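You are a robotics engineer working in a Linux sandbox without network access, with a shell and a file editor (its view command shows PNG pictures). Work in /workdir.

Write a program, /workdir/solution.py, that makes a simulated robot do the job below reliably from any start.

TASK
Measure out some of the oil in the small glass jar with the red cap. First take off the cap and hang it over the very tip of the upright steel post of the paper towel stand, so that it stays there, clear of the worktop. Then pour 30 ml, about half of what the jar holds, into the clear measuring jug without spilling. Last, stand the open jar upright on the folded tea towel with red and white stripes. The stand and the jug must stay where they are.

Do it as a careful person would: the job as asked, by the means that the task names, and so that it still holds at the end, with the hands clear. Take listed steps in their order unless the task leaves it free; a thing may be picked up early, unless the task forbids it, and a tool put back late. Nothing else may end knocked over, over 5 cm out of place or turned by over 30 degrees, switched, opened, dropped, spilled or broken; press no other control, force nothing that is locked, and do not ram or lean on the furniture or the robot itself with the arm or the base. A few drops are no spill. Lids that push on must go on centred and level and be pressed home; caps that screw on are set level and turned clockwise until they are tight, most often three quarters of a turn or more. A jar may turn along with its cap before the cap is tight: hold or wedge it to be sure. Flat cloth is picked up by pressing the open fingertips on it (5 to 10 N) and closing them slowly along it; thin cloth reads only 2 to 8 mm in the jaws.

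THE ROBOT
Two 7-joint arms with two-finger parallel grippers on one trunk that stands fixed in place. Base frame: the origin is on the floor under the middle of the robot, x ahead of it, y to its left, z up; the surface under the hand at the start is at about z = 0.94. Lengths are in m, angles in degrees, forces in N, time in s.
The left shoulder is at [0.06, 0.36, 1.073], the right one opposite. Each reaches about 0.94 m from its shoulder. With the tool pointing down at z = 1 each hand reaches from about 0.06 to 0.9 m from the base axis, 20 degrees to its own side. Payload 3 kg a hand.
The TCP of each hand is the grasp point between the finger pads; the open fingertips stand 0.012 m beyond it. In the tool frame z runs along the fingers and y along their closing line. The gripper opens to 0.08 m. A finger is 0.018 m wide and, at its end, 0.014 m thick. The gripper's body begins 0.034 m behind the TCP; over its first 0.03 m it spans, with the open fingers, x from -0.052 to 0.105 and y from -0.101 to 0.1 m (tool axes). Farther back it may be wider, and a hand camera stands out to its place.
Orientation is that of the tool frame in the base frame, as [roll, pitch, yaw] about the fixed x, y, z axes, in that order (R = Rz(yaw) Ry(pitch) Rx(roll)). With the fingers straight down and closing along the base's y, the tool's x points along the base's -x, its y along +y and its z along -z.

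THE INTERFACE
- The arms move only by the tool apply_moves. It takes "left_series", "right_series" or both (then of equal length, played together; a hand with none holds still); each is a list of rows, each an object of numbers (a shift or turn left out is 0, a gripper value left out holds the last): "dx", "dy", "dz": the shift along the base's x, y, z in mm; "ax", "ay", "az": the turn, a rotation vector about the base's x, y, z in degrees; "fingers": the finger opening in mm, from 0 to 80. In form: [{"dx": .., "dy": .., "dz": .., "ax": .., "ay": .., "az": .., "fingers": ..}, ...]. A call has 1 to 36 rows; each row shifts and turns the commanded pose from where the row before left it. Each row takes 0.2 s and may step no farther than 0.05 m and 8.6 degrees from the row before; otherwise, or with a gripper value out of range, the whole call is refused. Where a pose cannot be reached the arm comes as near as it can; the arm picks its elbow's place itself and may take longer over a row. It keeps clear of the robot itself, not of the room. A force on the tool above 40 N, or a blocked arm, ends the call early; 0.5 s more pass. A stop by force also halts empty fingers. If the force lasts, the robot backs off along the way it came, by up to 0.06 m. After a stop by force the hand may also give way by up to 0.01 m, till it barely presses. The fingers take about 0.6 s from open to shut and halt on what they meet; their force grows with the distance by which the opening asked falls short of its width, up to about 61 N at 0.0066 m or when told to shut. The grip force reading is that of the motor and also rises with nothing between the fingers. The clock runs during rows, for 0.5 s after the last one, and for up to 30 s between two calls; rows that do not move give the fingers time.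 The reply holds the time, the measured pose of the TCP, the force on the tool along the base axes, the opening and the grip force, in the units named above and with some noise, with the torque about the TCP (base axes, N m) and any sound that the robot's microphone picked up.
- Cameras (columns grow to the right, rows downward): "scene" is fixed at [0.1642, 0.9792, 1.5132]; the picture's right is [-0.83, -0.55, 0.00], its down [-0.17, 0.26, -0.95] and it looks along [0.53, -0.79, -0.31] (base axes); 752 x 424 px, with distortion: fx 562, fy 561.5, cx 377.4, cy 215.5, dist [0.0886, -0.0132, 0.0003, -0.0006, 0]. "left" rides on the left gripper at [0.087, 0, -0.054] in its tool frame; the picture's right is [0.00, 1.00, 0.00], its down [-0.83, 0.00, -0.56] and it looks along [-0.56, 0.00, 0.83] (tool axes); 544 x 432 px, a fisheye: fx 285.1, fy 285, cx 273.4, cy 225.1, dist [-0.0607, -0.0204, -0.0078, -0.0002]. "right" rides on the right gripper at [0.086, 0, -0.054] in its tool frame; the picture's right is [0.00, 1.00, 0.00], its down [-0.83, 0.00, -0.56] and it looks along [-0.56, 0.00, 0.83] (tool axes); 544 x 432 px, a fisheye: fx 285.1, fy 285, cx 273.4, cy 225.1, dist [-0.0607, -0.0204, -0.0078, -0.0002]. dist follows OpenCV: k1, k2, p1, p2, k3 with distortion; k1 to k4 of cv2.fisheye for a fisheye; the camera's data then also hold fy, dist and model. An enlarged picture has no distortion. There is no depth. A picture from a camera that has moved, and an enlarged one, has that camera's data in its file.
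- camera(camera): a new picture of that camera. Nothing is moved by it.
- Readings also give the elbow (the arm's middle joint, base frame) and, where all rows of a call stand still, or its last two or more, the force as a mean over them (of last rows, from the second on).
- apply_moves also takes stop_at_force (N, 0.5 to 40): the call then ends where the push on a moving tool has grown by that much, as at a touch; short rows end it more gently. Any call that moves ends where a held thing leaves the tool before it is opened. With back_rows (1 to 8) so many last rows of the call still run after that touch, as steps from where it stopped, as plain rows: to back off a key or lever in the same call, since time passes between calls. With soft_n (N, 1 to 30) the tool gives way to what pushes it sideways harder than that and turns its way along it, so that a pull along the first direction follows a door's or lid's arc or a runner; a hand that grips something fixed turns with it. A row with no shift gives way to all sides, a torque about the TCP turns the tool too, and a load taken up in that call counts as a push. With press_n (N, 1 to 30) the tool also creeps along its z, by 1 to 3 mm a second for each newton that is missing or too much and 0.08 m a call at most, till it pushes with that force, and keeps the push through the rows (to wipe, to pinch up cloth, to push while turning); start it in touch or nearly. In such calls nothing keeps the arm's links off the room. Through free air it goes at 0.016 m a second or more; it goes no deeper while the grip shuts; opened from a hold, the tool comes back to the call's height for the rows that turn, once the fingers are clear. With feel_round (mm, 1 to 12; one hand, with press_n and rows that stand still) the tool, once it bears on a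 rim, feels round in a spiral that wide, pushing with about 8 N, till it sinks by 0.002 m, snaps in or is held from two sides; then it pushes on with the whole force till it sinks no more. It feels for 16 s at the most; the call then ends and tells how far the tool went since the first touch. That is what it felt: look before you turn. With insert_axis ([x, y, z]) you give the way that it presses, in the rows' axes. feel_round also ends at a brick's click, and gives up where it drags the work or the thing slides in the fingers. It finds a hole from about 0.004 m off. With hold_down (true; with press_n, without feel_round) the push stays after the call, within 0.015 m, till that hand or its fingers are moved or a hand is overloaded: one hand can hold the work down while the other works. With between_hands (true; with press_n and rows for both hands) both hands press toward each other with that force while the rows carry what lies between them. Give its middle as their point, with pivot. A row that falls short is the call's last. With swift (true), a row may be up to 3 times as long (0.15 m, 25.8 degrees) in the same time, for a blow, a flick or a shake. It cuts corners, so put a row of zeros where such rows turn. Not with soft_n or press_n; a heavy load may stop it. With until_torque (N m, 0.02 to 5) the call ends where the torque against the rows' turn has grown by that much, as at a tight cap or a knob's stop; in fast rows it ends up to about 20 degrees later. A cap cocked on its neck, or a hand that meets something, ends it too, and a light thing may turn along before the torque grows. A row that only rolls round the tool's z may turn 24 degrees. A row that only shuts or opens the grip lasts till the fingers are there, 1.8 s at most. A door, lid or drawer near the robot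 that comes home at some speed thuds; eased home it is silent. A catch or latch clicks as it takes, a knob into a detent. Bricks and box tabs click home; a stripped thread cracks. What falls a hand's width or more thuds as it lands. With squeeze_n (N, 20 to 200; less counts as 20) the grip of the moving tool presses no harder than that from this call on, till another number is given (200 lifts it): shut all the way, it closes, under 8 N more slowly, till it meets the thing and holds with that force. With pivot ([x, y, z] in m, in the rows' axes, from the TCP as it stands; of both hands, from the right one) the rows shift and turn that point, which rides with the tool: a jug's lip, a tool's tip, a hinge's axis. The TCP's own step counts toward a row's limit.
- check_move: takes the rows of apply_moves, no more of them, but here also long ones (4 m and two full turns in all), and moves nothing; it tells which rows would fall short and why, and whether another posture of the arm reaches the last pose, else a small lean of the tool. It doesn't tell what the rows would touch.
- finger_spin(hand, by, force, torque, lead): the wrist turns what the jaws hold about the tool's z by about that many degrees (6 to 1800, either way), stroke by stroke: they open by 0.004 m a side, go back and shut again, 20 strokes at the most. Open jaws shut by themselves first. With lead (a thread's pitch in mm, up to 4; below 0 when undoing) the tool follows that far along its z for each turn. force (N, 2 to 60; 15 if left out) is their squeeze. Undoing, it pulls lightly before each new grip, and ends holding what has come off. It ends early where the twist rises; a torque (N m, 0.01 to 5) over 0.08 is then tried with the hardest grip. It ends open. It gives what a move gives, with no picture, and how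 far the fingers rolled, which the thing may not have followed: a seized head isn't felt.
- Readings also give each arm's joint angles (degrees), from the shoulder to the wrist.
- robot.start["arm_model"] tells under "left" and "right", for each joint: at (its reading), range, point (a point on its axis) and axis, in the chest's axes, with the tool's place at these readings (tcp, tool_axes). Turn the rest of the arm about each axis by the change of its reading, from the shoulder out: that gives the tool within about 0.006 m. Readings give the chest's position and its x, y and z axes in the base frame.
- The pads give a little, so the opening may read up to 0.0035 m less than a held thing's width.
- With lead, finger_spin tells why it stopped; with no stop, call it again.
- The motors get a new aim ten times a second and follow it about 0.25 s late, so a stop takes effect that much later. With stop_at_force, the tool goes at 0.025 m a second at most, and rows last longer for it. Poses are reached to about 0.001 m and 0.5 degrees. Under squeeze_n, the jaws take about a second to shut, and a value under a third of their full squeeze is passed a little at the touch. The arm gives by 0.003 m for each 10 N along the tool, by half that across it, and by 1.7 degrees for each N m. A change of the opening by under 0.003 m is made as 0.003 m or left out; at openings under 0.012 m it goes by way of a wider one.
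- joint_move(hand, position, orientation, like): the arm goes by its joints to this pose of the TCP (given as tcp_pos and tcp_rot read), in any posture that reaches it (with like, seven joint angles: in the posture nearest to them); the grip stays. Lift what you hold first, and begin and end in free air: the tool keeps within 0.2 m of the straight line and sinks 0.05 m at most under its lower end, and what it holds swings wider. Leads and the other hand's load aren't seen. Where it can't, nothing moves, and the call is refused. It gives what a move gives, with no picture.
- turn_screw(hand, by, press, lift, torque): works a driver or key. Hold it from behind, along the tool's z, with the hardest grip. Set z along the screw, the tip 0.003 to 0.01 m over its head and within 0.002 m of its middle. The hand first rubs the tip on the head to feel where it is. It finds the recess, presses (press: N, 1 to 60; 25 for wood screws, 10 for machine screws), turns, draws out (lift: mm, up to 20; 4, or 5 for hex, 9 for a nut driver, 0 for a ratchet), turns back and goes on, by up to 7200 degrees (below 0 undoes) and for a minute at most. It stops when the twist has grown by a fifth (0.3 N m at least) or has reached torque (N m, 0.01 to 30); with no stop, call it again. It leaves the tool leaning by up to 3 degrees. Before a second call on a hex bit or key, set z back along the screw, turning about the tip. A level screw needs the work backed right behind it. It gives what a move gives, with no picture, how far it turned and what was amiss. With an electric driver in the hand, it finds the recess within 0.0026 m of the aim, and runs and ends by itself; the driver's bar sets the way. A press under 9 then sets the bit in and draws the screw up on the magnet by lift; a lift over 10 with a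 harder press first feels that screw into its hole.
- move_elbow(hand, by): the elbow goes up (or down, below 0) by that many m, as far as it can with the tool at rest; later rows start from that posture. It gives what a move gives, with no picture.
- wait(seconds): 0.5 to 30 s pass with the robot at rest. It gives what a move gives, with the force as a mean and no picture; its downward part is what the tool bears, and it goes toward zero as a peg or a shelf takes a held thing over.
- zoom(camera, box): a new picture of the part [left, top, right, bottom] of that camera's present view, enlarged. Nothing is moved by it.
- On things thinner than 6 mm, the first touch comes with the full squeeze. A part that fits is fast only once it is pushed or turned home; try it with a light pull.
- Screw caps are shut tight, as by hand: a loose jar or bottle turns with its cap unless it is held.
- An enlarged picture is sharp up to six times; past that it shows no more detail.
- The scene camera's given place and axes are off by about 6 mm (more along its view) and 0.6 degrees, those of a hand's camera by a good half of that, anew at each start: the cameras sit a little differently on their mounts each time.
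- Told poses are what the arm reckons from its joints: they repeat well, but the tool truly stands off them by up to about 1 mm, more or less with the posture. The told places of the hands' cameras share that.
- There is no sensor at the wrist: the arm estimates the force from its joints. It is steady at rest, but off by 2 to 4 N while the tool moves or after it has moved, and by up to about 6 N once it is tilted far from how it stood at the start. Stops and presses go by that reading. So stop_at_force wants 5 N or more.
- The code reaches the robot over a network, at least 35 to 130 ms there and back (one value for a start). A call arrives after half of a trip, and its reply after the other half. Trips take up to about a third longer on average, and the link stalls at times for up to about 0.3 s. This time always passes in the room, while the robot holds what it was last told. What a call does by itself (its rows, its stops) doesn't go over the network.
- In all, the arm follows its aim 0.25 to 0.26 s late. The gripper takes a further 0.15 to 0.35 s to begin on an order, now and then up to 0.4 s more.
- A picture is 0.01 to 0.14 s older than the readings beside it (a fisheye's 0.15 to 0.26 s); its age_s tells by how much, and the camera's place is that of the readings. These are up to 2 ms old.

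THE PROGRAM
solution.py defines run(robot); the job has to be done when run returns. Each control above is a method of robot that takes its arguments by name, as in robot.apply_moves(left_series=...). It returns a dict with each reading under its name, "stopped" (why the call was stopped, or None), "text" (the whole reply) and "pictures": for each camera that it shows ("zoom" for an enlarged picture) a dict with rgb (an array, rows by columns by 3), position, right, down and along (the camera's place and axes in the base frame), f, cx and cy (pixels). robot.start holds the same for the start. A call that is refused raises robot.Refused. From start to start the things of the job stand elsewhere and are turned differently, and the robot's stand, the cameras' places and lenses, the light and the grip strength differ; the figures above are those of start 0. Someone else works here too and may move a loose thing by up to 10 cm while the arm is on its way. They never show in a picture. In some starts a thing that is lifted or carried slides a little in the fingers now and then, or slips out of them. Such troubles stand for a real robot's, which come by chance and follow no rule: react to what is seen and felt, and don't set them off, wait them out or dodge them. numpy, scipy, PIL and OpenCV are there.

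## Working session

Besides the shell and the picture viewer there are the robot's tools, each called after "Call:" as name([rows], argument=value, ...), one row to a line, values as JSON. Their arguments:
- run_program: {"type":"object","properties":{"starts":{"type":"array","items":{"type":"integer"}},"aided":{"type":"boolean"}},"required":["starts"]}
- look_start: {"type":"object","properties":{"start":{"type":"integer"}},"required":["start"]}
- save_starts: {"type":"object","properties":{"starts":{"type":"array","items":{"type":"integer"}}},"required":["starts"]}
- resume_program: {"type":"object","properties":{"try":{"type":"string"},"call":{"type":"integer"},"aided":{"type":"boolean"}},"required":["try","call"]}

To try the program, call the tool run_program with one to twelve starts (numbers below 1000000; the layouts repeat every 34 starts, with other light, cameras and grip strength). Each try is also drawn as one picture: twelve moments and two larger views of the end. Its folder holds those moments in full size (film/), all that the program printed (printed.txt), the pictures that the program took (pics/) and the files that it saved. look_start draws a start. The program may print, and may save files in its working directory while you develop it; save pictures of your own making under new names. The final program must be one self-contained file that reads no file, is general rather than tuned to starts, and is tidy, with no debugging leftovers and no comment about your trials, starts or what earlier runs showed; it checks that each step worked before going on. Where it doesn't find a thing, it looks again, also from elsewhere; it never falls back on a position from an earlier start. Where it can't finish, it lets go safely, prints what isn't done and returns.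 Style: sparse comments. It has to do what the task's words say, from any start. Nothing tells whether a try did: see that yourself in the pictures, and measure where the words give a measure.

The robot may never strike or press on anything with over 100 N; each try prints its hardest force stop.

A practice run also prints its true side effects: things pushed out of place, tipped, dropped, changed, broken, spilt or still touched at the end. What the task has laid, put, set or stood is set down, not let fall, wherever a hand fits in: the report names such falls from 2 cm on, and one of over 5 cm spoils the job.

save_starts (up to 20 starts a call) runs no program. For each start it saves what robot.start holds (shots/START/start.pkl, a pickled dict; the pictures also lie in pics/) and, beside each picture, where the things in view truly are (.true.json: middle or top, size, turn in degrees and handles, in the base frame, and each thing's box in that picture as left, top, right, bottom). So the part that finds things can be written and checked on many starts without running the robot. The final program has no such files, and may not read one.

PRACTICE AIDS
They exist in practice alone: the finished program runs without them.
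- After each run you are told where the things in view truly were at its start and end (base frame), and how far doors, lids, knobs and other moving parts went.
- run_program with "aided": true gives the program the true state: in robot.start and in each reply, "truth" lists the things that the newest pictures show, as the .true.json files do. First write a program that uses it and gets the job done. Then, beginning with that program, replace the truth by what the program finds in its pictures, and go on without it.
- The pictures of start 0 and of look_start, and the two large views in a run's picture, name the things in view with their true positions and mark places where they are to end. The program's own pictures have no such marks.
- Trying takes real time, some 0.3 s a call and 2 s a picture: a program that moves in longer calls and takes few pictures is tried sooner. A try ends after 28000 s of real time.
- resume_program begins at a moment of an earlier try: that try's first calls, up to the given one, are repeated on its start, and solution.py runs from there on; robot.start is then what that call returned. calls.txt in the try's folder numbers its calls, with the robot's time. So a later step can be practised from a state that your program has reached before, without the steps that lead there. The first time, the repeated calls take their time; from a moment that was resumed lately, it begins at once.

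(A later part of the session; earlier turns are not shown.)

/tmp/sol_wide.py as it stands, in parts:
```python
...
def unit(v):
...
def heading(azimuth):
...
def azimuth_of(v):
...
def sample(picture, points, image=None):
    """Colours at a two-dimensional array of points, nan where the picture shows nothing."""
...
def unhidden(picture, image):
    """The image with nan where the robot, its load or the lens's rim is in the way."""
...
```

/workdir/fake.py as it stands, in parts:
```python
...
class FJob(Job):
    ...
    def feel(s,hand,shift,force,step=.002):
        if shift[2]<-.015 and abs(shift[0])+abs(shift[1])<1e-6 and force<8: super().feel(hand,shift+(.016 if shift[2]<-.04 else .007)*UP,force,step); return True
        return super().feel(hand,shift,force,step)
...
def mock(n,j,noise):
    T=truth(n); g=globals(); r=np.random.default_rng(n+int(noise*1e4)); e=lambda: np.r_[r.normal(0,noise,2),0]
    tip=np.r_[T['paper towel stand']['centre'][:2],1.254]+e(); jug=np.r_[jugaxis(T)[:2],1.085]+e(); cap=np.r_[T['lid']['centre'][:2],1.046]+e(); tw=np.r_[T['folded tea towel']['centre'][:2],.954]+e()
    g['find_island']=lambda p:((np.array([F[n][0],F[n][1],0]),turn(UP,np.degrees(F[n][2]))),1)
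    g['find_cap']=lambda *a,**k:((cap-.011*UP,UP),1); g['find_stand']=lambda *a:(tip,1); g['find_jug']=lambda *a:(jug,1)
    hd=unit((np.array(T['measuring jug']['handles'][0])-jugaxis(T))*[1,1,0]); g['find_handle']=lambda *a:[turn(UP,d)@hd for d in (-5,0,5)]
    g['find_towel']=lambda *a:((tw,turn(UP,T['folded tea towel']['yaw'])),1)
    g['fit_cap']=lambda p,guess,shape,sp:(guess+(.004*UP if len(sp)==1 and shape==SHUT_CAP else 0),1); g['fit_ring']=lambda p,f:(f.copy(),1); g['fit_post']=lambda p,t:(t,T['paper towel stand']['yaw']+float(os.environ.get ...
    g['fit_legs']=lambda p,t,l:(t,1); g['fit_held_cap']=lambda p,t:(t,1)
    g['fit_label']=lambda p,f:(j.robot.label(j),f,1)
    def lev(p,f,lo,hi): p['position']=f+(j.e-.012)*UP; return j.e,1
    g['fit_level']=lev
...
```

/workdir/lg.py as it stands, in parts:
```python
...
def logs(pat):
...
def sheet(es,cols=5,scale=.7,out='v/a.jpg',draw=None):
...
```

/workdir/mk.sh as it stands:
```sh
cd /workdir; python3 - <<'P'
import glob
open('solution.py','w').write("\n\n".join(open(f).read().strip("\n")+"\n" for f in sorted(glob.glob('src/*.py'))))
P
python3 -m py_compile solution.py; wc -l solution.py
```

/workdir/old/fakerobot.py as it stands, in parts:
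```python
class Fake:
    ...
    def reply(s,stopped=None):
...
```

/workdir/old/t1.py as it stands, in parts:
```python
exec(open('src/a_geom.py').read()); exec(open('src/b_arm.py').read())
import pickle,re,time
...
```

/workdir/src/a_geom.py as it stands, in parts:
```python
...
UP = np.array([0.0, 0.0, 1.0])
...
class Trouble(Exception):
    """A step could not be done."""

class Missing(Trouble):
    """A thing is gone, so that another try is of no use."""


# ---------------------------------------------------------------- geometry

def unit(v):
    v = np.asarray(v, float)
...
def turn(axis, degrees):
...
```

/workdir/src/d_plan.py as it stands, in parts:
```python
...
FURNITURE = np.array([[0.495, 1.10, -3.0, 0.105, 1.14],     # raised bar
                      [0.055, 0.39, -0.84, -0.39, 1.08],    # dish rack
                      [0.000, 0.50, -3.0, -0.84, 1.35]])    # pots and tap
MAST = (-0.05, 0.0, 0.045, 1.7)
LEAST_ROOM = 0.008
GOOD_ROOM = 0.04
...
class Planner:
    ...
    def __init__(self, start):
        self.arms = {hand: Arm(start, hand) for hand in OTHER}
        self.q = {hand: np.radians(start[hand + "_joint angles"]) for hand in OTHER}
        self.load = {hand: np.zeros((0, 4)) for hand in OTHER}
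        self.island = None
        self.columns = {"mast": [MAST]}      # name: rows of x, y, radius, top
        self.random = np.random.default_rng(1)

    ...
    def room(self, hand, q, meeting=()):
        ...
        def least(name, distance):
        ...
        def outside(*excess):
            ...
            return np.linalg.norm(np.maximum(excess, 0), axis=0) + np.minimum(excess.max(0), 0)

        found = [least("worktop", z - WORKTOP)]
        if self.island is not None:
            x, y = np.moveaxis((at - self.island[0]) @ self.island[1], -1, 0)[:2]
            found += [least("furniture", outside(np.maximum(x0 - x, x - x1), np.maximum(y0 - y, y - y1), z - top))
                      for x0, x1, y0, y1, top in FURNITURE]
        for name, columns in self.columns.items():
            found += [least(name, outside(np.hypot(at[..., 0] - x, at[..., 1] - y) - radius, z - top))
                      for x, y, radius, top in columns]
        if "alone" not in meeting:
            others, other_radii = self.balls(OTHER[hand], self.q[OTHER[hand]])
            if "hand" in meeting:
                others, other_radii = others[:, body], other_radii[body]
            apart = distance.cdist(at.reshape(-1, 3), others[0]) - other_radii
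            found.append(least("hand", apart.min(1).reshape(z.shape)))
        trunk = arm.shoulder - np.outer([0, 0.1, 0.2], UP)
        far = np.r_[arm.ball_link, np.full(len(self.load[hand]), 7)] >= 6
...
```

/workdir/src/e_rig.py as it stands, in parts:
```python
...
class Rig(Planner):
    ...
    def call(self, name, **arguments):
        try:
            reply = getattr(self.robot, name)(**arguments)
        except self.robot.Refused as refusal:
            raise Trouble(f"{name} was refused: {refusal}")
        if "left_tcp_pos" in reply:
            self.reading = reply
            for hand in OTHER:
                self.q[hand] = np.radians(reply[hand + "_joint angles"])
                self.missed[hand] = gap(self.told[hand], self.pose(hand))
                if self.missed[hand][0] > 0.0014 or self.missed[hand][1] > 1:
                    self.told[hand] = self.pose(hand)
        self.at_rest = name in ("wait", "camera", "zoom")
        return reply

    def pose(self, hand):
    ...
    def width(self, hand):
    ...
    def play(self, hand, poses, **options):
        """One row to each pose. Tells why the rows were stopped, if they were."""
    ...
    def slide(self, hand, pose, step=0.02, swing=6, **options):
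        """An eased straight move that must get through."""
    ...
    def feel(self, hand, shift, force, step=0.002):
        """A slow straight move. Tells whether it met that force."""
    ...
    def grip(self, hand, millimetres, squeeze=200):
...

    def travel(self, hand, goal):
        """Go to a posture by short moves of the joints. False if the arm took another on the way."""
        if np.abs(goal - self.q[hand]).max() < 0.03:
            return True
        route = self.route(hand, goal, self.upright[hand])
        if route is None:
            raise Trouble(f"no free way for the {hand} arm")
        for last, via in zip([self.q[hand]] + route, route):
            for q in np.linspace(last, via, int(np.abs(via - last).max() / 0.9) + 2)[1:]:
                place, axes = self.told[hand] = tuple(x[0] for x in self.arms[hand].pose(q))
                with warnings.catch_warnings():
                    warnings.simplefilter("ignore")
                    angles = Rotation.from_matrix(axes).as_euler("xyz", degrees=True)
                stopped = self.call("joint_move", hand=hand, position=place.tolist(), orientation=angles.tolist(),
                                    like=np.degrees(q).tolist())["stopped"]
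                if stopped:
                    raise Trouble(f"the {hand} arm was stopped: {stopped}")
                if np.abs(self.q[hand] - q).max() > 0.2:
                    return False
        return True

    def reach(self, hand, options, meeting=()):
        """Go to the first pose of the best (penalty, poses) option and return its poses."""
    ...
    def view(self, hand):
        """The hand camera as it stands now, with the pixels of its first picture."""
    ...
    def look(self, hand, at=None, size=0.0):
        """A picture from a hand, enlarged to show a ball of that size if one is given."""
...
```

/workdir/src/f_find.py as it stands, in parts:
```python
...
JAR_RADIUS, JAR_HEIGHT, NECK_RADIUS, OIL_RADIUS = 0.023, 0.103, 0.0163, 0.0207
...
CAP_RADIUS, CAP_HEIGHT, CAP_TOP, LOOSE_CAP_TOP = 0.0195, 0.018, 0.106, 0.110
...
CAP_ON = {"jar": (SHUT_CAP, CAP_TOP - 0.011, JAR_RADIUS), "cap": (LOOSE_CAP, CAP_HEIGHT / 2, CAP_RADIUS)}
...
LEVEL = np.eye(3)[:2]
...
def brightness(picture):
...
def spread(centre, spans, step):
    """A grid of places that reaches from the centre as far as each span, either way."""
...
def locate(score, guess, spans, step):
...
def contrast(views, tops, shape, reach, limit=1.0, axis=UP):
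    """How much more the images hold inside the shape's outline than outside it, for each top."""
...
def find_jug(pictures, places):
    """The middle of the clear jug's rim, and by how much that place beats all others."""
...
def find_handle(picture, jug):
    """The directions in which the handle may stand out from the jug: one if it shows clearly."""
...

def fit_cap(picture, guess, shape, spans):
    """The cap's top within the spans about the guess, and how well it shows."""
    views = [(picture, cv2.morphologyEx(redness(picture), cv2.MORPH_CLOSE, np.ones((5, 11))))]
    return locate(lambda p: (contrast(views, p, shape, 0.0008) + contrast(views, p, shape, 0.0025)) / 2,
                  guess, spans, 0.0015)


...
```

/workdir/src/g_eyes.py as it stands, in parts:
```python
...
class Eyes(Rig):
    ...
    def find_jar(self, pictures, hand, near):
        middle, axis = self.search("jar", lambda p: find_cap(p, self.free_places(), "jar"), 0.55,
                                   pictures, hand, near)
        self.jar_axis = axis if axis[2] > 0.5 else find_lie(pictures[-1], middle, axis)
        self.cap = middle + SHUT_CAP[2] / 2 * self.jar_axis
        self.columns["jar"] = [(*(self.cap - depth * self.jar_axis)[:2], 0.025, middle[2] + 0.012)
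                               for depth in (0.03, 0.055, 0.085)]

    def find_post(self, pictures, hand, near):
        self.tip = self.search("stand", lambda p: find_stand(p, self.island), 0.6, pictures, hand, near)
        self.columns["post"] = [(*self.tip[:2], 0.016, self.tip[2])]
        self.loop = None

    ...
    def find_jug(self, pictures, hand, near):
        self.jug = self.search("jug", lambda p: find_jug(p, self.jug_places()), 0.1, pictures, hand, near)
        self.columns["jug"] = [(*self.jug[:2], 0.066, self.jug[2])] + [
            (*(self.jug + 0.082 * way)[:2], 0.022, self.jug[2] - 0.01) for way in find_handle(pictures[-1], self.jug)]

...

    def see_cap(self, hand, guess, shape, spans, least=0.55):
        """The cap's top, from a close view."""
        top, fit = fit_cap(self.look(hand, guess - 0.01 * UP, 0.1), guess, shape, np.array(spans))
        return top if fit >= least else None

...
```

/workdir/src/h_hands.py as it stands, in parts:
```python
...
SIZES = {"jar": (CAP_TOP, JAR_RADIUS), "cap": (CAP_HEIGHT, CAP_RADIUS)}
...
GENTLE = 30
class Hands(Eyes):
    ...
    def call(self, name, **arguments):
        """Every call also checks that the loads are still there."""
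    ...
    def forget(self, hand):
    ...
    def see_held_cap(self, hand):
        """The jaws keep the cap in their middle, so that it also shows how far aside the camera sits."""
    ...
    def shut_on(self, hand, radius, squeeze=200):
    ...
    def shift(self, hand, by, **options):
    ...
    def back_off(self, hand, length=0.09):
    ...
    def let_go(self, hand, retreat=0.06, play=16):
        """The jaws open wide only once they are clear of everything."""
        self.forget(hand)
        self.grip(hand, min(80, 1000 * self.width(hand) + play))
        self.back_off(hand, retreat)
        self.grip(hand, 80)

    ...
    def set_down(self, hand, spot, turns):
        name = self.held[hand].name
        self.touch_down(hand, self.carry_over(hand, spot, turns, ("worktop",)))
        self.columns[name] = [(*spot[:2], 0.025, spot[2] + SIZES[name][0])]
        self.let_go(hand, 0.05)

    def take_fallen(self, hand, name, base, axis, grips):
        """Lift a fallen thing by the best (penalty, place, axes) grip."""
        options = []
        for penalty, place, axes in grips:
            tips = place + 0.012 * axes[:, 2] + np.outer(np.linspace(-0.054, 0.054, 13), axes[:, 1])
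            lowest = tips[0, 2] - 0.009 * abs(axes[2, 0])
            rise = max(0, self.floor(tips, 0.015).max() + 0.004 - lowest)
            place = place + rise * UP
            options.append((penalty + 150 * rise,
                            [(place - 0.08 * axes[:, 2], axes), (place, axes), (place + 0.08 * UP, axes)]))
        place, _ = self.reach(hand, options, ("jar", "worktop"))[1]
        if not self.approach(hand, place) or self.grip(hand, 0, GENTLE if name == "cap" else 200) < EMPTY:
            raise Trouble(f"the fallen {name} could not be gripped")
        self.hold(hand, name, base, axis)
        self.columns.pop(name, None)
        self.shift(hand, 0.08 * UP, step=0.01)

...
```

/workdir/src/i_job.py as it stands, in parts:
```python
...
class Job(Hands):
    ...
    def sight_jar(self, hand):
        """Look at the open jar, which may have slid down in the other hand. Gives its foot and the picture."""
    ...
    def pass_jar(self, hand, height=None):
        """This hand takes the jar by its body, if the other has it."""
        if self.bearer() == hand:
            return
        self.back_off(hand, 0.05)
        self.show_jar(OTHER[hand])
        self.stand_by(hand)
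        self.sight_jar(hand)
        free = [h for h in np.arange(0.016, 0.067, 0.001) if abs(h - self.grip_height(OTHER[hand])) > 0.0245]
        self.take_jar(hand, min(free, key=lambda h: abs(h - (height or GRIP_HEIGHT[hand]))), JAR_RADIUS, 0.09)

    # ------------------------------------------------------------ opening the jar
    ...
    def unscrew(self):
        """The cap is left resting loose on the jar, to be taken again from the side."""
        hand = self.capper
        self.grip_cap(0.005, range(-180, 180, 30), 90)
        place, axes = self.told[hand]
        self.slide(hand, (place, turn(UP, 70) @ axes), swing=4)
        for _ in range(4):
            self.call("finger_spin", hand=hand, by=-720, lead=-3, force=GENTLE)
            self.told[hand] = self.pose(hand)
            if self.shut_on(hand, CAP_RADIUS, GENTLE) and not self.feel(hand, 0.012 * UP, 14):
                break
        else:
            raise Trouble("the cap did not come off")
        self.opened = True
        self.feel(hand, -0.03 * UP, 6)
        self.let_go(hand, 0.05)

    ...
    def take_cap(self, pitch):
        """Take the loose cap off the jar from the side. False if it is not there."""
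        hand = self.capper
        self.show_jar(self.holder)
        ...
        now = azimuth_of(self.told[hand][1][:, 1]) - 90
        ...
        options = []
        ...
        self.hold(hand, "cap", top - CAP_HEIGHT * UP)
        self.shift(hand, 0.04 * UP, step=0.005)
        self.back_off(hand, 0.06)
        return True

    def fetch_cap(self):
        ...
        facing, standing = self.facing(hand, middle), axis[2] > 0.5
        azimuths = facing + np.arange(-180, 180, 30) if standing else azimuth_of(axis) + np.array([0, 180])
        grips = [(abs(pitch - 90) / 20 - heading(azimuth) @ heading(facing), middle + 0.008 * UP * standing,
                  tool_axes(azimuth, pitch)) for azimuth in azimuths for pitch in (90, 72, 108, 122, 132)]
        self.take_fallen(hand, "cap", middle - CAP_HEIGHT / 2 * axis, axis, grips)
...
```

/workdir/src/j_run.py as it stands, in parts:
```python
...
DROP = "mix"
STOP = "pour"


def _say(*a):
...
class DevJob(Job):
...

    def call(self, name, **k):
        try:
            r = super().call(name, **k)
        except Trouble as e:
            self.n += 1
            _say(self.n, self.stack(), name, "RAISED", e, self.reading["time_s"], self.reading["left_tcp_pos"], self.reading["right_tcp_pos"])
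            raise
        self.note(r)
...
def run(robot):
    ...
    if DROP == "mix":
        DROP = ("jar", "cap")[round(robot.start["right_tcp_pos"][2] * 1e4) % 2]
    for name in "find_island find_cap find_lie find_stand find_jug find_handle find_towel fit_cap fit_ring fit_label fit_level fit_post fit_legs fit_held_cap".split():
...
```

View /workdir/v/a.jpg

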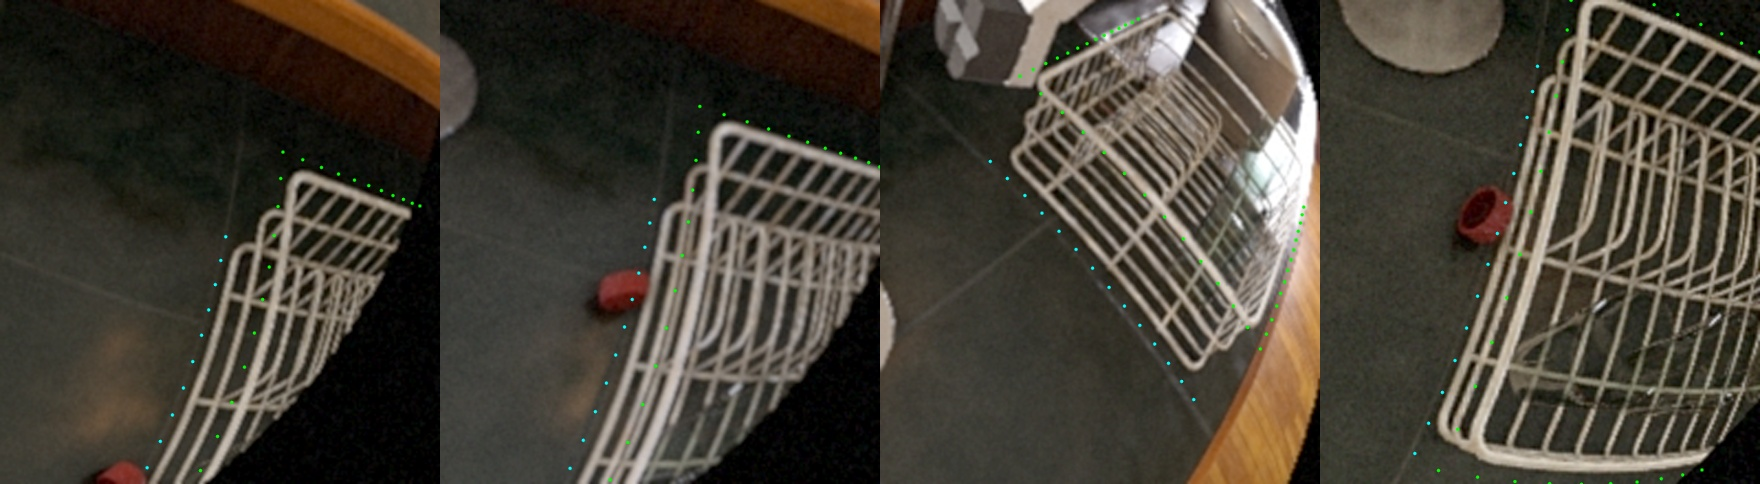

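```bash
cd /workdir; python3 - <<'P'
import re
def sub(f,a,b):
    s=open(f).read(); assert s.count(a)==1,(f,a,s.count(a)); open(f,'w').write(s.replace(a,b))
sub('src/a_geom.py','''class Missing(Trouble):
    """A thing is gone, so that another try is of no use."""
''','''class Missing(Trouble):
    """A thing is gone, so that another try is of no use."""


class Refused(Trouble):
    """The robot did not take a call."""
''')
sub('src/e_rig.py','raise Trouble(f"{name} was refused: {refusal}")','raise Refused(f"{name} was refused: {refusal}")')
sub('src/e_rig.py','''    def travel(self, hand, goal):''','''    def bend(self, hand, q):
        """A short straight move of the joints, traced by rows if the robot will not make it."""
        poses = list(zip(*self.arms[hand].pose(np.linspace(self.q[hand], q, 31)[1:])))
        before, self.told[hand] = self.told[hand], poses[-1]
        with warnings.catch_warnings():
            warnings.simplefilter("ignore")
            angles = Rotation.from_matrix(poses[-1][1]).as_euler("xyz", degrees=True)
        try:
            return self.call("joint_move", hand=hand, position=poses[-1][0].tolist(), orientation=angles.tolist(),
                             like=np.degrees(q).tolist())["stopped"]
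        except Refused:
            self.told[hand] = before
            return self.play(hand, poses)

    def travel(self, hand, goal):''')
sub('src/e_rig.py','''                place, axes = self.told[hand] = tuple(x[0] for x in self.arms[hand].pose(q))
                with warnings.catch_warnings():
                    warnings.simplefilter("ignore")
                    angles = Rotation.from_matrix(axes).as_euler("xyz", degrees=True)
                stopped = self.call("joint_move", hand=hand, position=place.tolist(), orientation=angles.tolist(),
                                    like=np.degrees(q).tolist())["stopped"]
''','''                stopped = self.bend(hand, q)
''')
sub('src/f_find.py','''def fit_cap(picture, guess, shape, spans):''','''def fit_cap(picture, guess, shape, spans, axis=UP):''')
sub('src/f_find.py','''    return locate(lambda p: (contrast(views, p, shape, 0.0008) + contrast(views, p, shape, 0.0025)) / 2,
                  guess, spans, 0.0015)''','''    return locate(lambda p: sum(contrast(views, p, shape, reach, axis=axis) for reach in (0.0008, 0.0025)) / 2,
                  guess, spans, 0.0015)''')
sub('src/g_eyes.py','''    def see_cap(self, hand, guess, shape, spans, least=0.55):
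        """The cap's top, from a close view."""
        top, fit = fit_cap(self.look(hand, guess - 0.01 * UP, 0.1), guess, shape, np.array(spans))''','''    def see_cap(self, hand, guess, shape, spans, least=0.55, axis=UP):
        """The cap's top, from a close view."""
        top, fit = fit_cap(self.look(hand, guess - 0.01 * axis, 0.1), guess, shape, np.array(spans), axis)''')
sub('src/h_hands.py','''        """The jaws open wide only once they are clear of everything."""
        self.forget(hand)
        self.grip(hand, min(80, 1000 * self.width(hand) + play))
        self.back_off(hand, retreat)
        self.grip(hand, 80)''','''        """The jaws open wide only once they are clear. A pad that clings is rolled off."""
        place, axes = self.told[hand]
        self.forget(hand)
        self.grip(hand, min(80, 1000 * self.width(hand) + play))
        for roll in (28, -28, None):
            if not self.feel(hand, -0.02 * axes[:, 2], 10, step=0.004):
                break
            if roll is None:
                raise Trouble(f"the {hand} hand did not come free")
            for angle in (0, roll, 0):
                self.slide(hand, (place, turn(UP, angle) @ axes), swing=4)
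        self.slide(hand, (place - retreat * axes[:, 2], axes))
        self.grip(hand, 80)''')
sub('src/h_hands.py','''        place, _ = self.reach(hand, options, ("jar", "worktop"))[1]
        if not''','''        place, _ = self.reach(hand, options, ("jar", "worktop"))[1]
        top = base + SIZES[name][0] * axis
        seen = self.see_cap(hand, top, CAP_ON[name][0], 0.01 * LEVEL, 0.65, axis)
        if seen is not None:
            place, base = place + seen - top, base + seen - top
        if not''')
sub('src/i_job.py','''            self.call("finger_spin", hand=hand, by=-720, lead=-3, force=GENTLE)
            self.told[hand] = self.pose(hand)
            if self.shut_on(hand, CAP_RADIUS, GENTLE) and not self.feel(hand, 0.012 * UP, 14):
                break''','''            stopped = self.call("finger_spin", hand=hand, by=-720, lead=-3, force=GENTLE)["stopped"]
            self.told[hand] = self.pose(hand)
            if "come off" in (stopped or ""):
                break''')
sub('src/i_job.py','''        self.feel(hand, -0.03 * UP, 6)
''','''        self.feel(hand, -0.012 * UP, 6)
''')
sub('src/i_job.py','''        self.shift(hand, 0.04 * UP, step=0.005)
        self.back_off(hand, 0.06)''','''        if self.feel(hand, 0.02 * UP, 12):
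            self.let_go(hand)
            self.unscrew()
            raise Trouble("the cap was not free")
        self.shift(hand, 0.02 * UP, step=0.005)
        self.back_off(hand, 0.06)''')
sub('src/i_job.py','''        self.sight_jar(hand)
        self.see_held_cap(hand)
        mouth = self.base(self.holder) + JAR_HEIGHT * UP
''','''        seen, _ = self.sight_jar(hand)
        mouth = (self.base(self.holder) if seen is None else seen) + JAR_HEIGHT * UP
''')
sub('src/d_plan.py','[0.055, 0.39, -0.84, -0.39, 1.08],    # dish rack','[0.060, 0.385, -0.84, -0.398, 1.075],  # dish rack')
P
grep -h "unscrew finge\|unscrew/feel" runs/017_start10[345]/dev.txt | cut -c1-130; cat old/fakerobot.py; for r in 121 125; do grep find_handle runs/018_start$r/dev.txt | cut -c1-200; done
```

```text
36 attempt/open_jar/unscrew finge 98.2 right [0.401, 0.0007, 1.3748] F [1.4, -0.6, 1.4] w 0.0451 0.0379 it has come off its thread
38 attempt/open_jar/unscrew/feel apply 101.6 right [0.4013, 0.0006, 1.3864] F [-0.1, -0.3, 0.6] w 0.0451 0.0379  
39 attempt/open_jar/unscrew/feel apply 104.7 right [0.4009, 0.0009, 1.3683] F [0.3, 1.4, 1.0] w 0.0451 0.0379 stopped in row 12 (r
45 attempt/open_jar/unscrew finge 117.0 right [0.4007, -0.0004, 1.3721] F [1.2, 1.8, -3.3] w 0.0448 0.0384 it has come off its thr
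47 attempt/open_jar/unscrew/feel apply 120.5 right [0.4007, -0.0004, 1.3842] F [2.4, 0.3, -4.4] w 0.0448 0.0384  
48 attempt/open_jar/unscrew/feel apply 122.9 right [0.4013, -0.0003, 1.3711] F [1.0, 1.3, -0.2] w 0.0448 0.0384 stopped in row 9 (
44 attempt/open_jar/unscrew finge 110.6 right [0.4007, -0.0019, 1.3743] F [1.1, -0.4, -1.2] w 0.0444 0.0381 it has come off its th
46 attempt/open_jar/unscrew/feel apply 113.9 right [0.4008, -0.002, 1.3868] F [-1.1, -0.2, 0.1] w 0.0444 0.0381  
47 attempt/open_jar/unscrew/feel apply 117.0 right [0.4007, -0.0023, 1.3678] F [0.1, 0.6, 1.2] w 0.0444 0.0376 stopped in row 12 (
class Fake:
    fake=True
    class Refused(Exception): pass
    def __init__(s,n):
        s.start=dict(shot(n)); s.n=n
        s.arms={h:Arm(s.start,h) for h in OTHER}; s.q={h:np.radians(s.start[h+'_joint angles']) for h in OTHER}
        s.cmd={h:tuple(x[0] for x in s.arms[h].pose(s.q[h])) for h in OTHER}; s.w={h:.08 for h in OTHER}; s.calls=0; s.lab=None; s.t=0
    def label(s,job):
        az=azimuth_of(job.told[job.capper][1][:,1])
        if s.lab is None: s.lab=s.n*77-az
        return s.lab+az
    def reply(s,stopped=None):
        s.calls+=1; r={'stopped':stopped,'text':'','time_s':0,'pictures':{'left':s.start['pictures']['left'],'right':s.start['pictures']['right'],'zoom':s.start['pictures']['left']}}
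        for h in OTHER:
            p,R=(x[0] for x in s.arms[h].pose(s.q[h]))
            with warnings.catch_warnings():
                warnings.simplefilter('ignore'); e=Rotation.from_matrix(R).as_euler('xyz',degrees=True)
            r.update({h+'_tcp_pos':p,h+'_tcp_rot':e,h+'_joint angles':np.degrees(s.q[h]),h+'_grip_width':s.w[h]})
        return r
    def apply_moves(s,left_series=None,right_series=None,**k):
        h='left' if left_series else 'right'
        for row in left_series or right_series:
            d=np.array([row.get(k,0) for k in ROW_KEYS]); assert np.linalg.norm(d[:3])<50 and np.linalg.norm(d[3:])<8.6
            s.cmd[h]=(s.cmd[h][0]+d[:3]/1000,Rotation.from_rotvec(np.radians(d[3:])).as_matrix()@s.cmd[h][1])
            s.q[h]=s.arms[h].solve(s.cmd[h],s.q[h],20)[0][0]; s.t+=.2
            if 'fingers' in row: s.w[h]=max(row['fingers']/1000,s.want)
        s.t+=.6
        return s.reply()
    want=.038
    def joint_move(s,hand,position,orientation,like):
        s.t+=1+np.abs(np.radians(like)-s.q[hand]).max()*1.5
        s.q[hand]=np.radians(like); s.cmd[hand]=tuple(x[0] for x in s.arms[hand].pose(s.q[hand])); return s.reply()
    def wait(s,**k): return s.reply()
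    camera=zoom=finger_spin=wait
      find_handle [[-0.3746, 0.9272, 0.0], [-0.4384, 0.8988, 0.0]] (0.0s)
      find_handle [[1.0, 0.0, 0.0], [0.9135, 0.4067, 0.0], [0.6691, 0.7431, 0.0], [0.309, 0.9511, 0.0], [-0.1045, 0.9945, 0.0], [-0.5, 0.866, 0.0], [-0.809, 0.5878, 0.0], [-0.9781, 0.2079, 0.0], [-0.9
```

```bash
cd /workdir; cat > t20.py <<'P'
exec(open('lg.py').read().split("if __name__")[0])
def jugaxis(T):
    c=np.array(T['measuring jug']['centre']); return c-.012*unit((np.array(T['measuring jug']['handles'][0])-c)*[1,1,0])
def ridge(picture,jug):
    ways = heading(np.arange(0, 360, 4))[:, None]
    bar = jug - 0.018 * UP + np.linspace(0.068, 0.09, 8)[:, None] * ways
    image = unhidden(picture, brightness(picture))
    lanes = [sample(picture, bar + r * np.cross(UP, ways), image) for r in (-0.005, 0, 0.005, -0.017, 0.017)]
    return np.nan_to_num(np.clip((np.min(lanes[:3], 0) - np.max(lanes[3:], 0)) / 0.25, -1, 1), nan=0.5).mean(1)
es=[]
for e in logs("01[578]_*"):
    if e['tag'].endswith('survey/look_over') and 'measuring jug' in e['T']:
        T=e['T']; j=np.r_[jugaxis(T)[:2],1.085]
        jj,_=find_jug([e['pic']],spread(j,.012*LEVEL,.003))
        r=ridge(e['pic'],jj); tr=azimuth_of(np.array(T['measuring jug']['handles'][0])-j)
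        err=(r.argmax()*4-tr+180)%360-180; n=len(find_handle(e['pic'],jj))
        if n>5 or abs(err)>10: print(e['run'],'%.2f'%r.max(),'err %.0f'%err,n,'rel view %.0f'%((tr-azimuth_of(j-e['pic']['position'])+180)%360-180)); e['note']='%.2f'%r.max(); es.append(e)
print(len(es)); sheet(es[:8],4,.8)
P
python3 t20.py
```

```text
Traceback (most recent call last):
  File "/workdir/t20.py", line 14, in <module>
    jj,_=find_jug([e['pic']],spread(j,.012*LEVEL,.003))
         ~~~~~~~~^^^^^^^^^^^^^^^^^^^^^^^^^^^^^^^^^^^^^^
  File "src/f_find.py", line 199, in find_jug
    return top, fit - scores[np.linalg.norm(places - top, axis=1) > 0.04].max()
                      ~~~~~~~~~~~~~~~~~~~~~~~~~~~~~~~~~~~~~~~~~~~~~~~~~~~~~~~^^
ValueError: zero-size array to reduction operation maximum which has no identity
```

View /workdir/v/a.jpg

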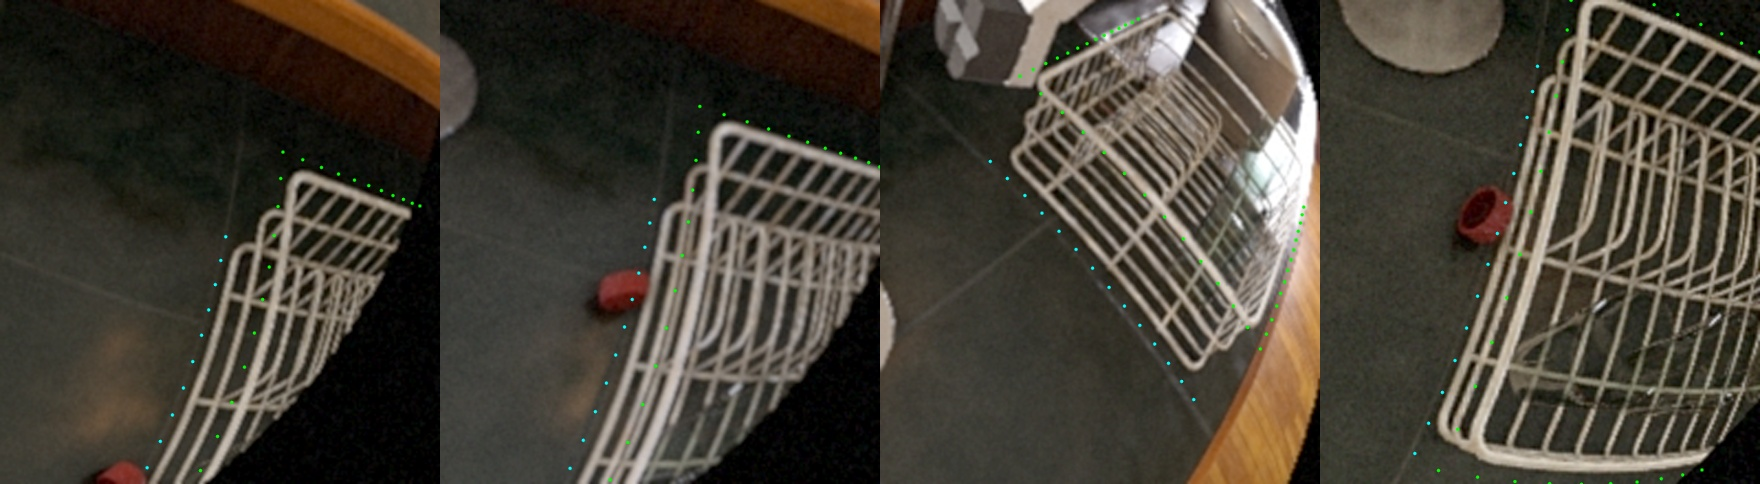

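```bash
cd /workdir; sed -i 's/spread(j,.012\*LEVEL,.003)/spread(j,.05*LEVEL,.003)/' t20.py; python3 t20.py
```

```text
015_start57 0.31 err -122 15 rel view 103
018_start115 0.29 err 1 15 rel view -27
018_start125 0.33 err -122 15 rel view 100
3
```

View /workdir/v/a.jpg

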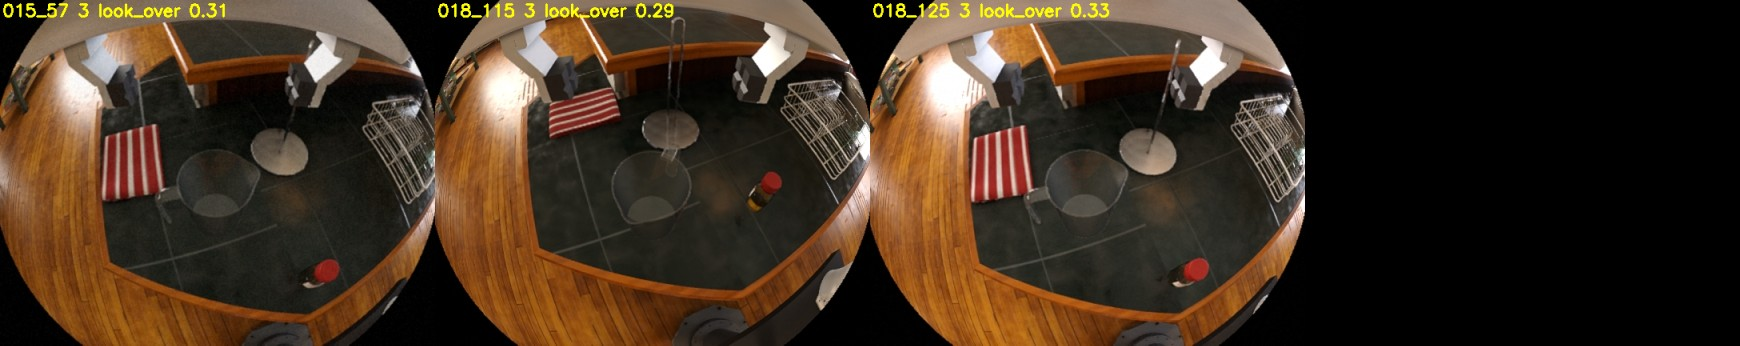

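```bash
cd /workdir; python3 - <<'P'
def sub(f,a,b):
    s=open(f).read(); assert s.count(a)==1,(f,a,s.count(a)); open(f,'w').write(s.replace(a,b))
sub('src/d_plan.py','''        self.columns = {"mast": [MAST]}      # name: rows of x, y, radius, top
''','''        self.columns = {"mast": [MAST]}
''')
sub('src/d_plan.py','''MAST = (-0.05, 0.0, 0.045, 1.7)
''','''Column = collections.namedtuple("Column", "top radius taper", defaults=[0.0])
MAST = Column((-0.05, 0.0, 1.7), 0.045)
''')
sub('src/d_plan.py','''            found += [least(name, outside(np.hypot(at[..., 0] - x, at[..., 1] - y) - radius, z - top))
                      for x, y, radius, top in columns]''','''            for (x, y, top), radius, taper in columns:
                aside = np.hypot(at[..., 0] - x, at[..., 1] - y) - radius + taper * np.maximum(top - z, 0)
                found.append(least(name, outside(aside, z - top)))''')
sub('src/g_eyes.py','''        self.columns["jar"] = [(*(self.cap - depth * self.jar_axis)[:2], 0.025, middle[2] + 0.012)
                               for depth in (0.03, 0.055, 0.085)]''','''        self.columns["jar"] = [Column((*(self.cap - depth * self.jar_axis)[:2], middle[2] + 0.012), 0.025)
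                               for depth in (0.03, 0.055, 0.085)]''')
sub('src/g_eyes.py','''[(*self.tip[:2], 0.016, self.tip[2])]''','''[Column(self.tip, 0.016)]''')
sub('src/g_eyes.py','''        self.columns["jug"] = [(*self.jug[:2], 0.066, self.jug[2])] + [
            (*(self.jug + 0.082 * way)[:2], 0.022, self.jug[2] - 0.01) for way in find_handle(pictures[-1], self.jug)]''','''        handle = [Column(self.jug + 0.082 * way - 0.01 * UP, 0.022) for way in find_handle(pictures[-1], self.jug)]
        self.columns["jug"] = [Column(self.jug, 0.066, 0.15)] + handle''')
sub('src/h_hands.py','''[(*spot[:2], 0.025, spot[2] + SIZES[name][0])]''','''[Column(spot + SIZES[name][0] * UP, 0.025)]''')
sub('src/i_job.py','''for pitch in (90, 72, 108, 122, 132)]''','''for pitch in (90, 76, 66, 108, 122, 134)]''')
sub('src/i_job.py','''facing + np.arange(-180, 180, 30) if standing else azimuth_of(axis) + np.array([0, 180])''','''facing + np.arange(-180, 180, 20) if standing else azimuth_of(axis) + np.array([0, 180])''')
sub('fake.py',"g['fit_cap']=lambda p,guess,shape,sp:","g['fit_cap']=lambda p,guess,shape,sp,ax=None:")
sub('fake.py',"if shift[2]<-.015 and","if shift[2]<-.011 and")
sub('old/fakerobot.py',"    camera=zoom=finger_spin=wait","    camera=zoom=wait\n    def finger_spin(s,**k): return s.reply('it has come off')")
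P
sh mk.sh; sh ff.sh; cut -c1-60 /tmp/f.txt | grep -vc " ok "; grep -c TROUBLE /tmp/f.txt; grep -o "^[0-9]* \|across[0-9.]*" /tmp/f.txt | tr -d '\n' | sed 's/across/:/g; s/\(\.[0-9][0-9]\)/\1  /g'
```

```text
1823 solution.py
34
0
0 :0.56  1 :0.56  2 :0.35  3 :0.74  4 :0.27  5 :0.73  6 :0.21  7 :0.52  8 :0.10  9 :0.21  10 :0.39  11 :0.31  12 :0.33  13 :0.32  14 :0.13  15 :0.17  16 :0.20  17 :0.05  18 :0.28  19 :0.19  20 :0.52  21 :0.25  22 :0.81  23 :0.94  24 :0.56  25 :0.18  26 :0.22  27 :0.38  28 :0.56  29 :0.46  30 :0.43  31 :0.27  32 :0.96  33 :0.76  
```

```bash
cd /workdir; head -8 /tmp/f.txt | cut -c1-330; grep -c " ok " /tmp/f.txt;  wc -l /tmp/f.txt
```

```text
Poured 29.6 ml.
0 right ok 174 217s cpu 10 look_ov:0.1/158 prepare:1.8/12 park:0.2/156 grip_fr:1.4/17 present:0.2/181 stand_b:0.6/29 present:0.3/72 stand_b:0.7/22 grip_ca:0.5/28 take_ca:0.1/92 take_ca:0.3/64 hang_ca:1.8/12 hang_ca:2.5/12 across0.56 measure:0.5/51 tip_jar:0.2/67 show_ja:0.2/123 measure:0.1/51 tip_jar:0.2/67 show_ja:0.2/117 measu
Poured 29.6 ml.
1 right ok 151 195s cpu 9 look_ov:0.2/181 prepare:1.8/12 park:0.2/156 grip_fr:1.4/17 present:0.2/183 stand_b:0.6/29 grip_ca:0.3/28 take_ca:0.1/92 take_ca:0.3/64 hang_ca:1.9/12 across0.56 measure:0.2/50 tip_jar:0.2/67 show_ja:0.2/122 measure:0.0/51 tip_jar:0.2/67 show_ja:0.2/117 measure:0.0/50 stand_b:0.2/58 towel_p:0.6/34 towel_
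Poured 29.6 ml.
2 right ok 170 209s cpu 9 look_ov:0.1/147 prepare:1.8/12 park:0.2/157 grip_fr:1.4/17 present:0.2/183 stand_b:0.6/29 present:0.2/72 stand_b:0.4/27 grip_ca:0.4/32 take_ca:0.1/97 take_ca:0.3/64 hang_ca:1.8/12 hang_ca:2.4/12 across0.35 measure:0.2/50 tip_jar:0.1/67 show_ja:0.1/113 measure:0.0/51 tip_jar:0.1/67 show_ja:0.1/113 measur
Poured 29.6 ml.
3 right ok 172 215s cpu 11 look_ov:0.1/193 prepare:1.8/12 park:0.3/157 grip_fr:1.3/17 present:0.2/183 stand_b:0.6/29 present:0.4/79 stand_b:0.1/34 grip_ca:0.6/32 take_ca:0.1/96 take_ca:0.3/64 hang_ca:1.8/12 hang_ca:3.3/12 across0.74 measure:0.2/50 tip_jar:0.1/67 show_ja:0.2/122 measure:0.0/51 tip_jar:0.1/67 show_ja:0.1/117 measu
34
68 /tmp/f.txt
```

```bash
cd /workdir; export OMP_NUM_THREADS=1; (timeout 560 python3 fake2.py cap 2 0 2 4 6 8 10 12 14 16 19 > /tmp/g1.txt 2>&1 &  timeout 560 python3 fake2.py cap 2 18 20 22 23 24 26 28 30 32 33 > /tmp/g2.txt 2>&1; wait); cat /tmp/g1.txt /tmp/g2.txt | cut -c1-150
```

```text
0 0 right ok [ 0.43 -0.09] up jug0.40 post0.22 cpu 6 TROUBLE[None] park:0.5/158 park:0.3/184 look_ov:0.2/171 take_fa:-0.8/45 TOOK h0.017 p90 x0 park:0
0 1 right ok [ 0.29 -0.21] up jug0.56 post0.34 cpu 9 TROUBLE[None] park:0.5/158 park:0.3/184 look_ov:0.3/134 take_fa:0.7/32 TOOK h0.018 p72 x0 park:0.
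2 0 right ok [ 0.68 -0.38] up jug0.55 post0.22 cpu 7 TROUBLE[None] park:0.5/158 park:0.3/183 look_ov:0.2/183 take_fa:1.0/9 TOOK h0.017 p90 x0 park:0.3
2 1 right ok [ 0.64 -0.28] up jug0.44 post0.13 cpu 7 TROUBLE[None] park:0.5/158 park:0.3/183 look_ov:0.2/176 take_fa:-0.8/45 TOOK h0.017 p90 x0 park:0
4 0 right ok [ 0.37 -0.13] -140 jug0.32 post0.31 cpu 6 TROUBLE[None] park:0.5/158 park:0.3/182 look_ov:0.2/156 take_fa:-0.8/52 TOOK h0.009 p90 x1 park
4 1 right ok [ 0.61 -0.25] up jug0.37 post0.09 cpu 8 TROUBLE[None] park:0.5/158 park:0.3/182 look_ov:0.2/146 take_fa:1.0/19 TOOK h0.024 p90 x0 park:0.
6 0 left ok [0.57 0.4 ] 2 jug0.33 post0.12 cpu 5 TROUBLE[None] park:0.5/157 park:0.3/183 look_ov:0.2/147 take_fa:0.2/18 TOOK h0.009 p90 x-1 park:0.2/1
6 1 left ok [0.58 0.4 ] up jug0.34 post0.11 cpu 5 TROUBLE[None] park:0.5/157 park:0.3/183 look_ov:0.2/141 take_fa:-0.6/40 TOOK h0.017 p90 x0 park:0.3/
8 0 right ok [ 0.44 -0.35] up jug0.63 post0.30 cpu 9 TROUBLE[None] park:0.5/157 park:0.3/183 look_ov:0.2/161 take_fa:3.0/14 TOOK h0.019 p66 x-0 park:0
8 1 right ok [ 0.42 -0.21] up jug0.50 post0.26 cpu 7 TROUBLE[None] park:0.5/157 park:0.3/183 look_ov:0.2/162 take_fa:-0.8/46 TOOK h0.017 p90 x0 park:0
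10 0 right ok [ 0.48 -0.18] up jug0.47 post0.23 cpu 5 TROUBLE[None] park:0.5/157 park:0.3/183 look_ov:0.1/177 take_fa:-0.8/37 TOOK h0.017 p90 x0 park:
10 1 right ok [0.62 0.06] up jug0.21 post0.06 cpu 10 TROUBLE[None] park:0.5/157 park:0.3/183 look_ov:0.4/66 take_fa:4.2/9 TOOK h0.019 p66 x-0 park:0.5
12 0 right ok [ 0.51 -0.17] up jug0.34 post0.23 cpu 6 TROUBLE[None] park:0.5/157 park:0.3/183 look_ov:0.1/181 take_fa:-0.8/45 TOOK h0.017 p90 x0 park:
12 1 right ok [ 0.53 -0.09] up jug0.26 post0.23 cpu 7 TROUBLE[None] park:0.5/157 park:0.3/183 look_ov:0.2/188 take_fa:-0.8/45 TOOK h0.017 p90 x0 park:
14 0 right ok [ 0.61 -0.35] up jug0.43 post0.22 cpu 9 TROUBLE[None] park:0.5/157 park:0.3/183 look_ov:0.2/189 take_fa:2.4/12 TOOK h0.018 p76 x-0 park:
14 1 right ok [ 0.55 -0.1 ] up jug0.17 post0.19 cpu 8 TROUBLE[None] park:0.5/157 park:0.3/183 look_ov:0.2/189 take_fa:-0.6/45 TOOK h0.017 p90 x0 park:
16 0 right ok [ 0.54 -0.29] up jug0.45 post0.28 cpu 5 TROUBLE[None] park:0.5/158 park:0.3/183 look_ov:0.1/182 take_fa:-0.4/29 TOOK h0.017 p90 x0 park:
16 1 right FAIL the right hand cannot reach its work [ 0.74 -0.33] -96 jug0.51 post0.13 cpu 4 TROUBLE[None] park:0.5/158 park:0.3/183 look_ov:0.3/167 
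19 0 left FAIL the left hand cannot reach its work [0.29 0.48] up jug0.11 post0.32 cpu 9 TROUBLE[None] park:0.5/156 park:0.3/182 look_ov:0.4/129 take_
19 1 left ok [0.48 0.26] -179 jug0.23 post0.18 cpu 6 TROUBLE[None] park:0.5/156 park:0.3/182 look_ov:0.1/172 take_fa:-0.8/49 TOOK h0.009 p90 x1 park:0
18 0 right ok [0.78 0.03] up jug0.28 post0.09 cpu 7 TROUBLE[None] park:0.5/158 park:0.3/182 look_ov:1.0/192 take_fa:1.9/30 TOOK h0.026 p76 x-0 park:0.
18 1 right ok [0.64 0.02] up jug0.31 post0.20 cpu 7 TROUBLE[None] park:0.5/158 park:0.3/182 look_ov:0.3/189 take_fa:-0.7/45 TOOK h0.017 p90 x0 park:0.
20 0 right FAIL the right hand cannot reach its work [ 0.78 -0.3 ] up jug0.54 post0.10 cpu 9 TROUBLE[None] park:0.5/159 park:0.3/184 look_ov:0.5/100 t
20 1 right FAIL the right hand cannot reach its work [ 0.48 -0.36] up jug0.58 post0.33 cpu 9 TROUBLE[None] park:0.5/159 park:0.3/184 look_ov:0.2/170 t
22 0 right ok [ 0.61 -0.3 ] up jug0.45 post0.27 cpu 7 TROUBLE[None] park:0.5/157 park:0.3/182 look_ov:0.2/189 take_fa:0.1/38 TOOK h0.017 p90 x0 park:0
22 1 right ok [ 0.65 -0.01] 51 jug0.19 post0.10 cpu 9 TROUBLE[None] park:0.5/157 park:0.3/182 look_ov:0.3/130 take_fa:6.1/9 TOOK h0.009 p46 x1 park:0.
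23 0 right ok [ 0.74 -0.13] up jug0.29 post0.09 cpu 7 TROUBLE[None] park:0.5/157 park:0.3/185 look_ov:0.4/153 take_fa:0.7/15 TOOK h0.017 p90 x0 park:0
23 1 right ok [ 0.53 -0.16] up jug0.35 post0.28 cpu 8 TROUBLE[None] park:0.5/157 park:0.3/185 look_ov:0.1/185 take_fa:-0.8/45 TOOK h0.017 p90 x0 park:
24 0 right FAIL the right hand cannot reach its work [ 0.73 -0.04] 128 jug0.30 post0.06 cpu 5 TROUBLE[None] park:0.5/158 park:0.3/183 look_ov:0.9/189 
24 1 right ok [ 0.57 -0.06] up jug0.28 post0.22 cpu 7 TROUBLE[None] park:0.5/158 park:0.3/183 look_ov:0.2/192 take_fa:-0.8/45 TOOK h0.017 p90 x0 park:
26 0 right ok [ 0.63 -0.14] up jug0.32 post0.14 cpu 6 TROUBLE[None] park:0.5/157 park:0.3/183 look_ov:0.2/192 take_fa:-0.8/45 TOOK h0.017 p90 x0 park:
26 1 right ok [ 0.54 -0.26] up jug0.45 post0.28 cpu 9 TROUBLE[None] park:0.5/157 park:0.3/183 look_ov:0.1/182 take_fa:3.7/11 TOOK h0.019 p66 x-0 park:
28 0 right FAIL the right hand cannot reach its work [ 0.45 -0.33] -43 jug0.56 post0.26 cpu 5 TROUBLE[None] park:0.5/158 park:0.3/184 look_ov:0.2/162 
28 1 right ok [ 0.45 -0.23] up jug0.47 post0.24 cpu 7 TROUBLE[None] park:0.5/158 park:0.3/184 look_ov:0.2/167 take_fa:-0.3/24 TOOK h0.017 p90 x0 park:
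30 0 right ok [ 0.59 -0.19] up jug0.46 post0.21 cpu 6 TROUBLE[None] park:0.5/157 park:0.3/183 look_ov:0.2/189 take_fa:-0.8/46 TOOK h0.017 p90 x0 park:
30 1 right FAIL the right hand cannot reach its work [ 0.54 -0.32] -61 jug0.59 post0.25 cpu 5 TROUBLE[None] park:0.5/157 park:0.3/183 look_ov:0.1/181 
32 0 right FAIL the right hand cannot reach its work [0.83 0.02] up jug0.22 post0.07 cpu 10 TROUBLE[None] park:0.5/157 park:0.3/183 look_ov:1.0/190 ta
32 1 right FAIL the right hand cannot reach its work [0.79 0.09] up jug0.22 post0.14 cpu 10 TROUBLE[None] park:0.5/157 park:0.3/183 look_ov:1.0/190 ta
33 0 right ok [ 0.82 -0.14] up jug0.36 post0.08 cpu 8 TROUBLE[None] park:0.5/157 park:0.3/183 look_ov:0.9/192 take_fa:2.9/17 TOOK h0.027 p66 x-0 park:
33 1 right ok [ 0.67 -0.23] up jug0.40 post0.22 cpu 9 TROUBLE[None] park:0.5/157 park:0.3/183 look_ov:0.2/192 take_fa:1.2/30 TOOK h0.018 p76 x-0 park:
```

```bash
cd /workdir; python3 - <<'P'
def sub(f,a,b):
    s=open(f).read(); assert s.count(a)==1,(f,a,s.count(a)); open(f,'w').write(s.replace(a,b))
sub('src/j_run.py','''    def call(self, name, **k):
        try:''','''    def call(self, name, **k):
        if name == "joint_move" and REFUSE:
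            self.jm = getattr(self, "jm", 0) + 1
            if self.jm % REFUSE == 0:
                _say("DEV REFUSE")
                raise Refused("dev")
        try:''')
sub('src/j_run.py','STOP = "pour"\n','STOP = "pour"\nREFUSE = 9\n')
sub('src/j_run.py','round(robot.start["right_tcp_pos"][2] * 1e4) % 2]','round(robot.start["right_tcp_pos"][2] * 1e4) % 5 < 2]')
P
sh mk.sh
```

```text
1829 solution.py
```

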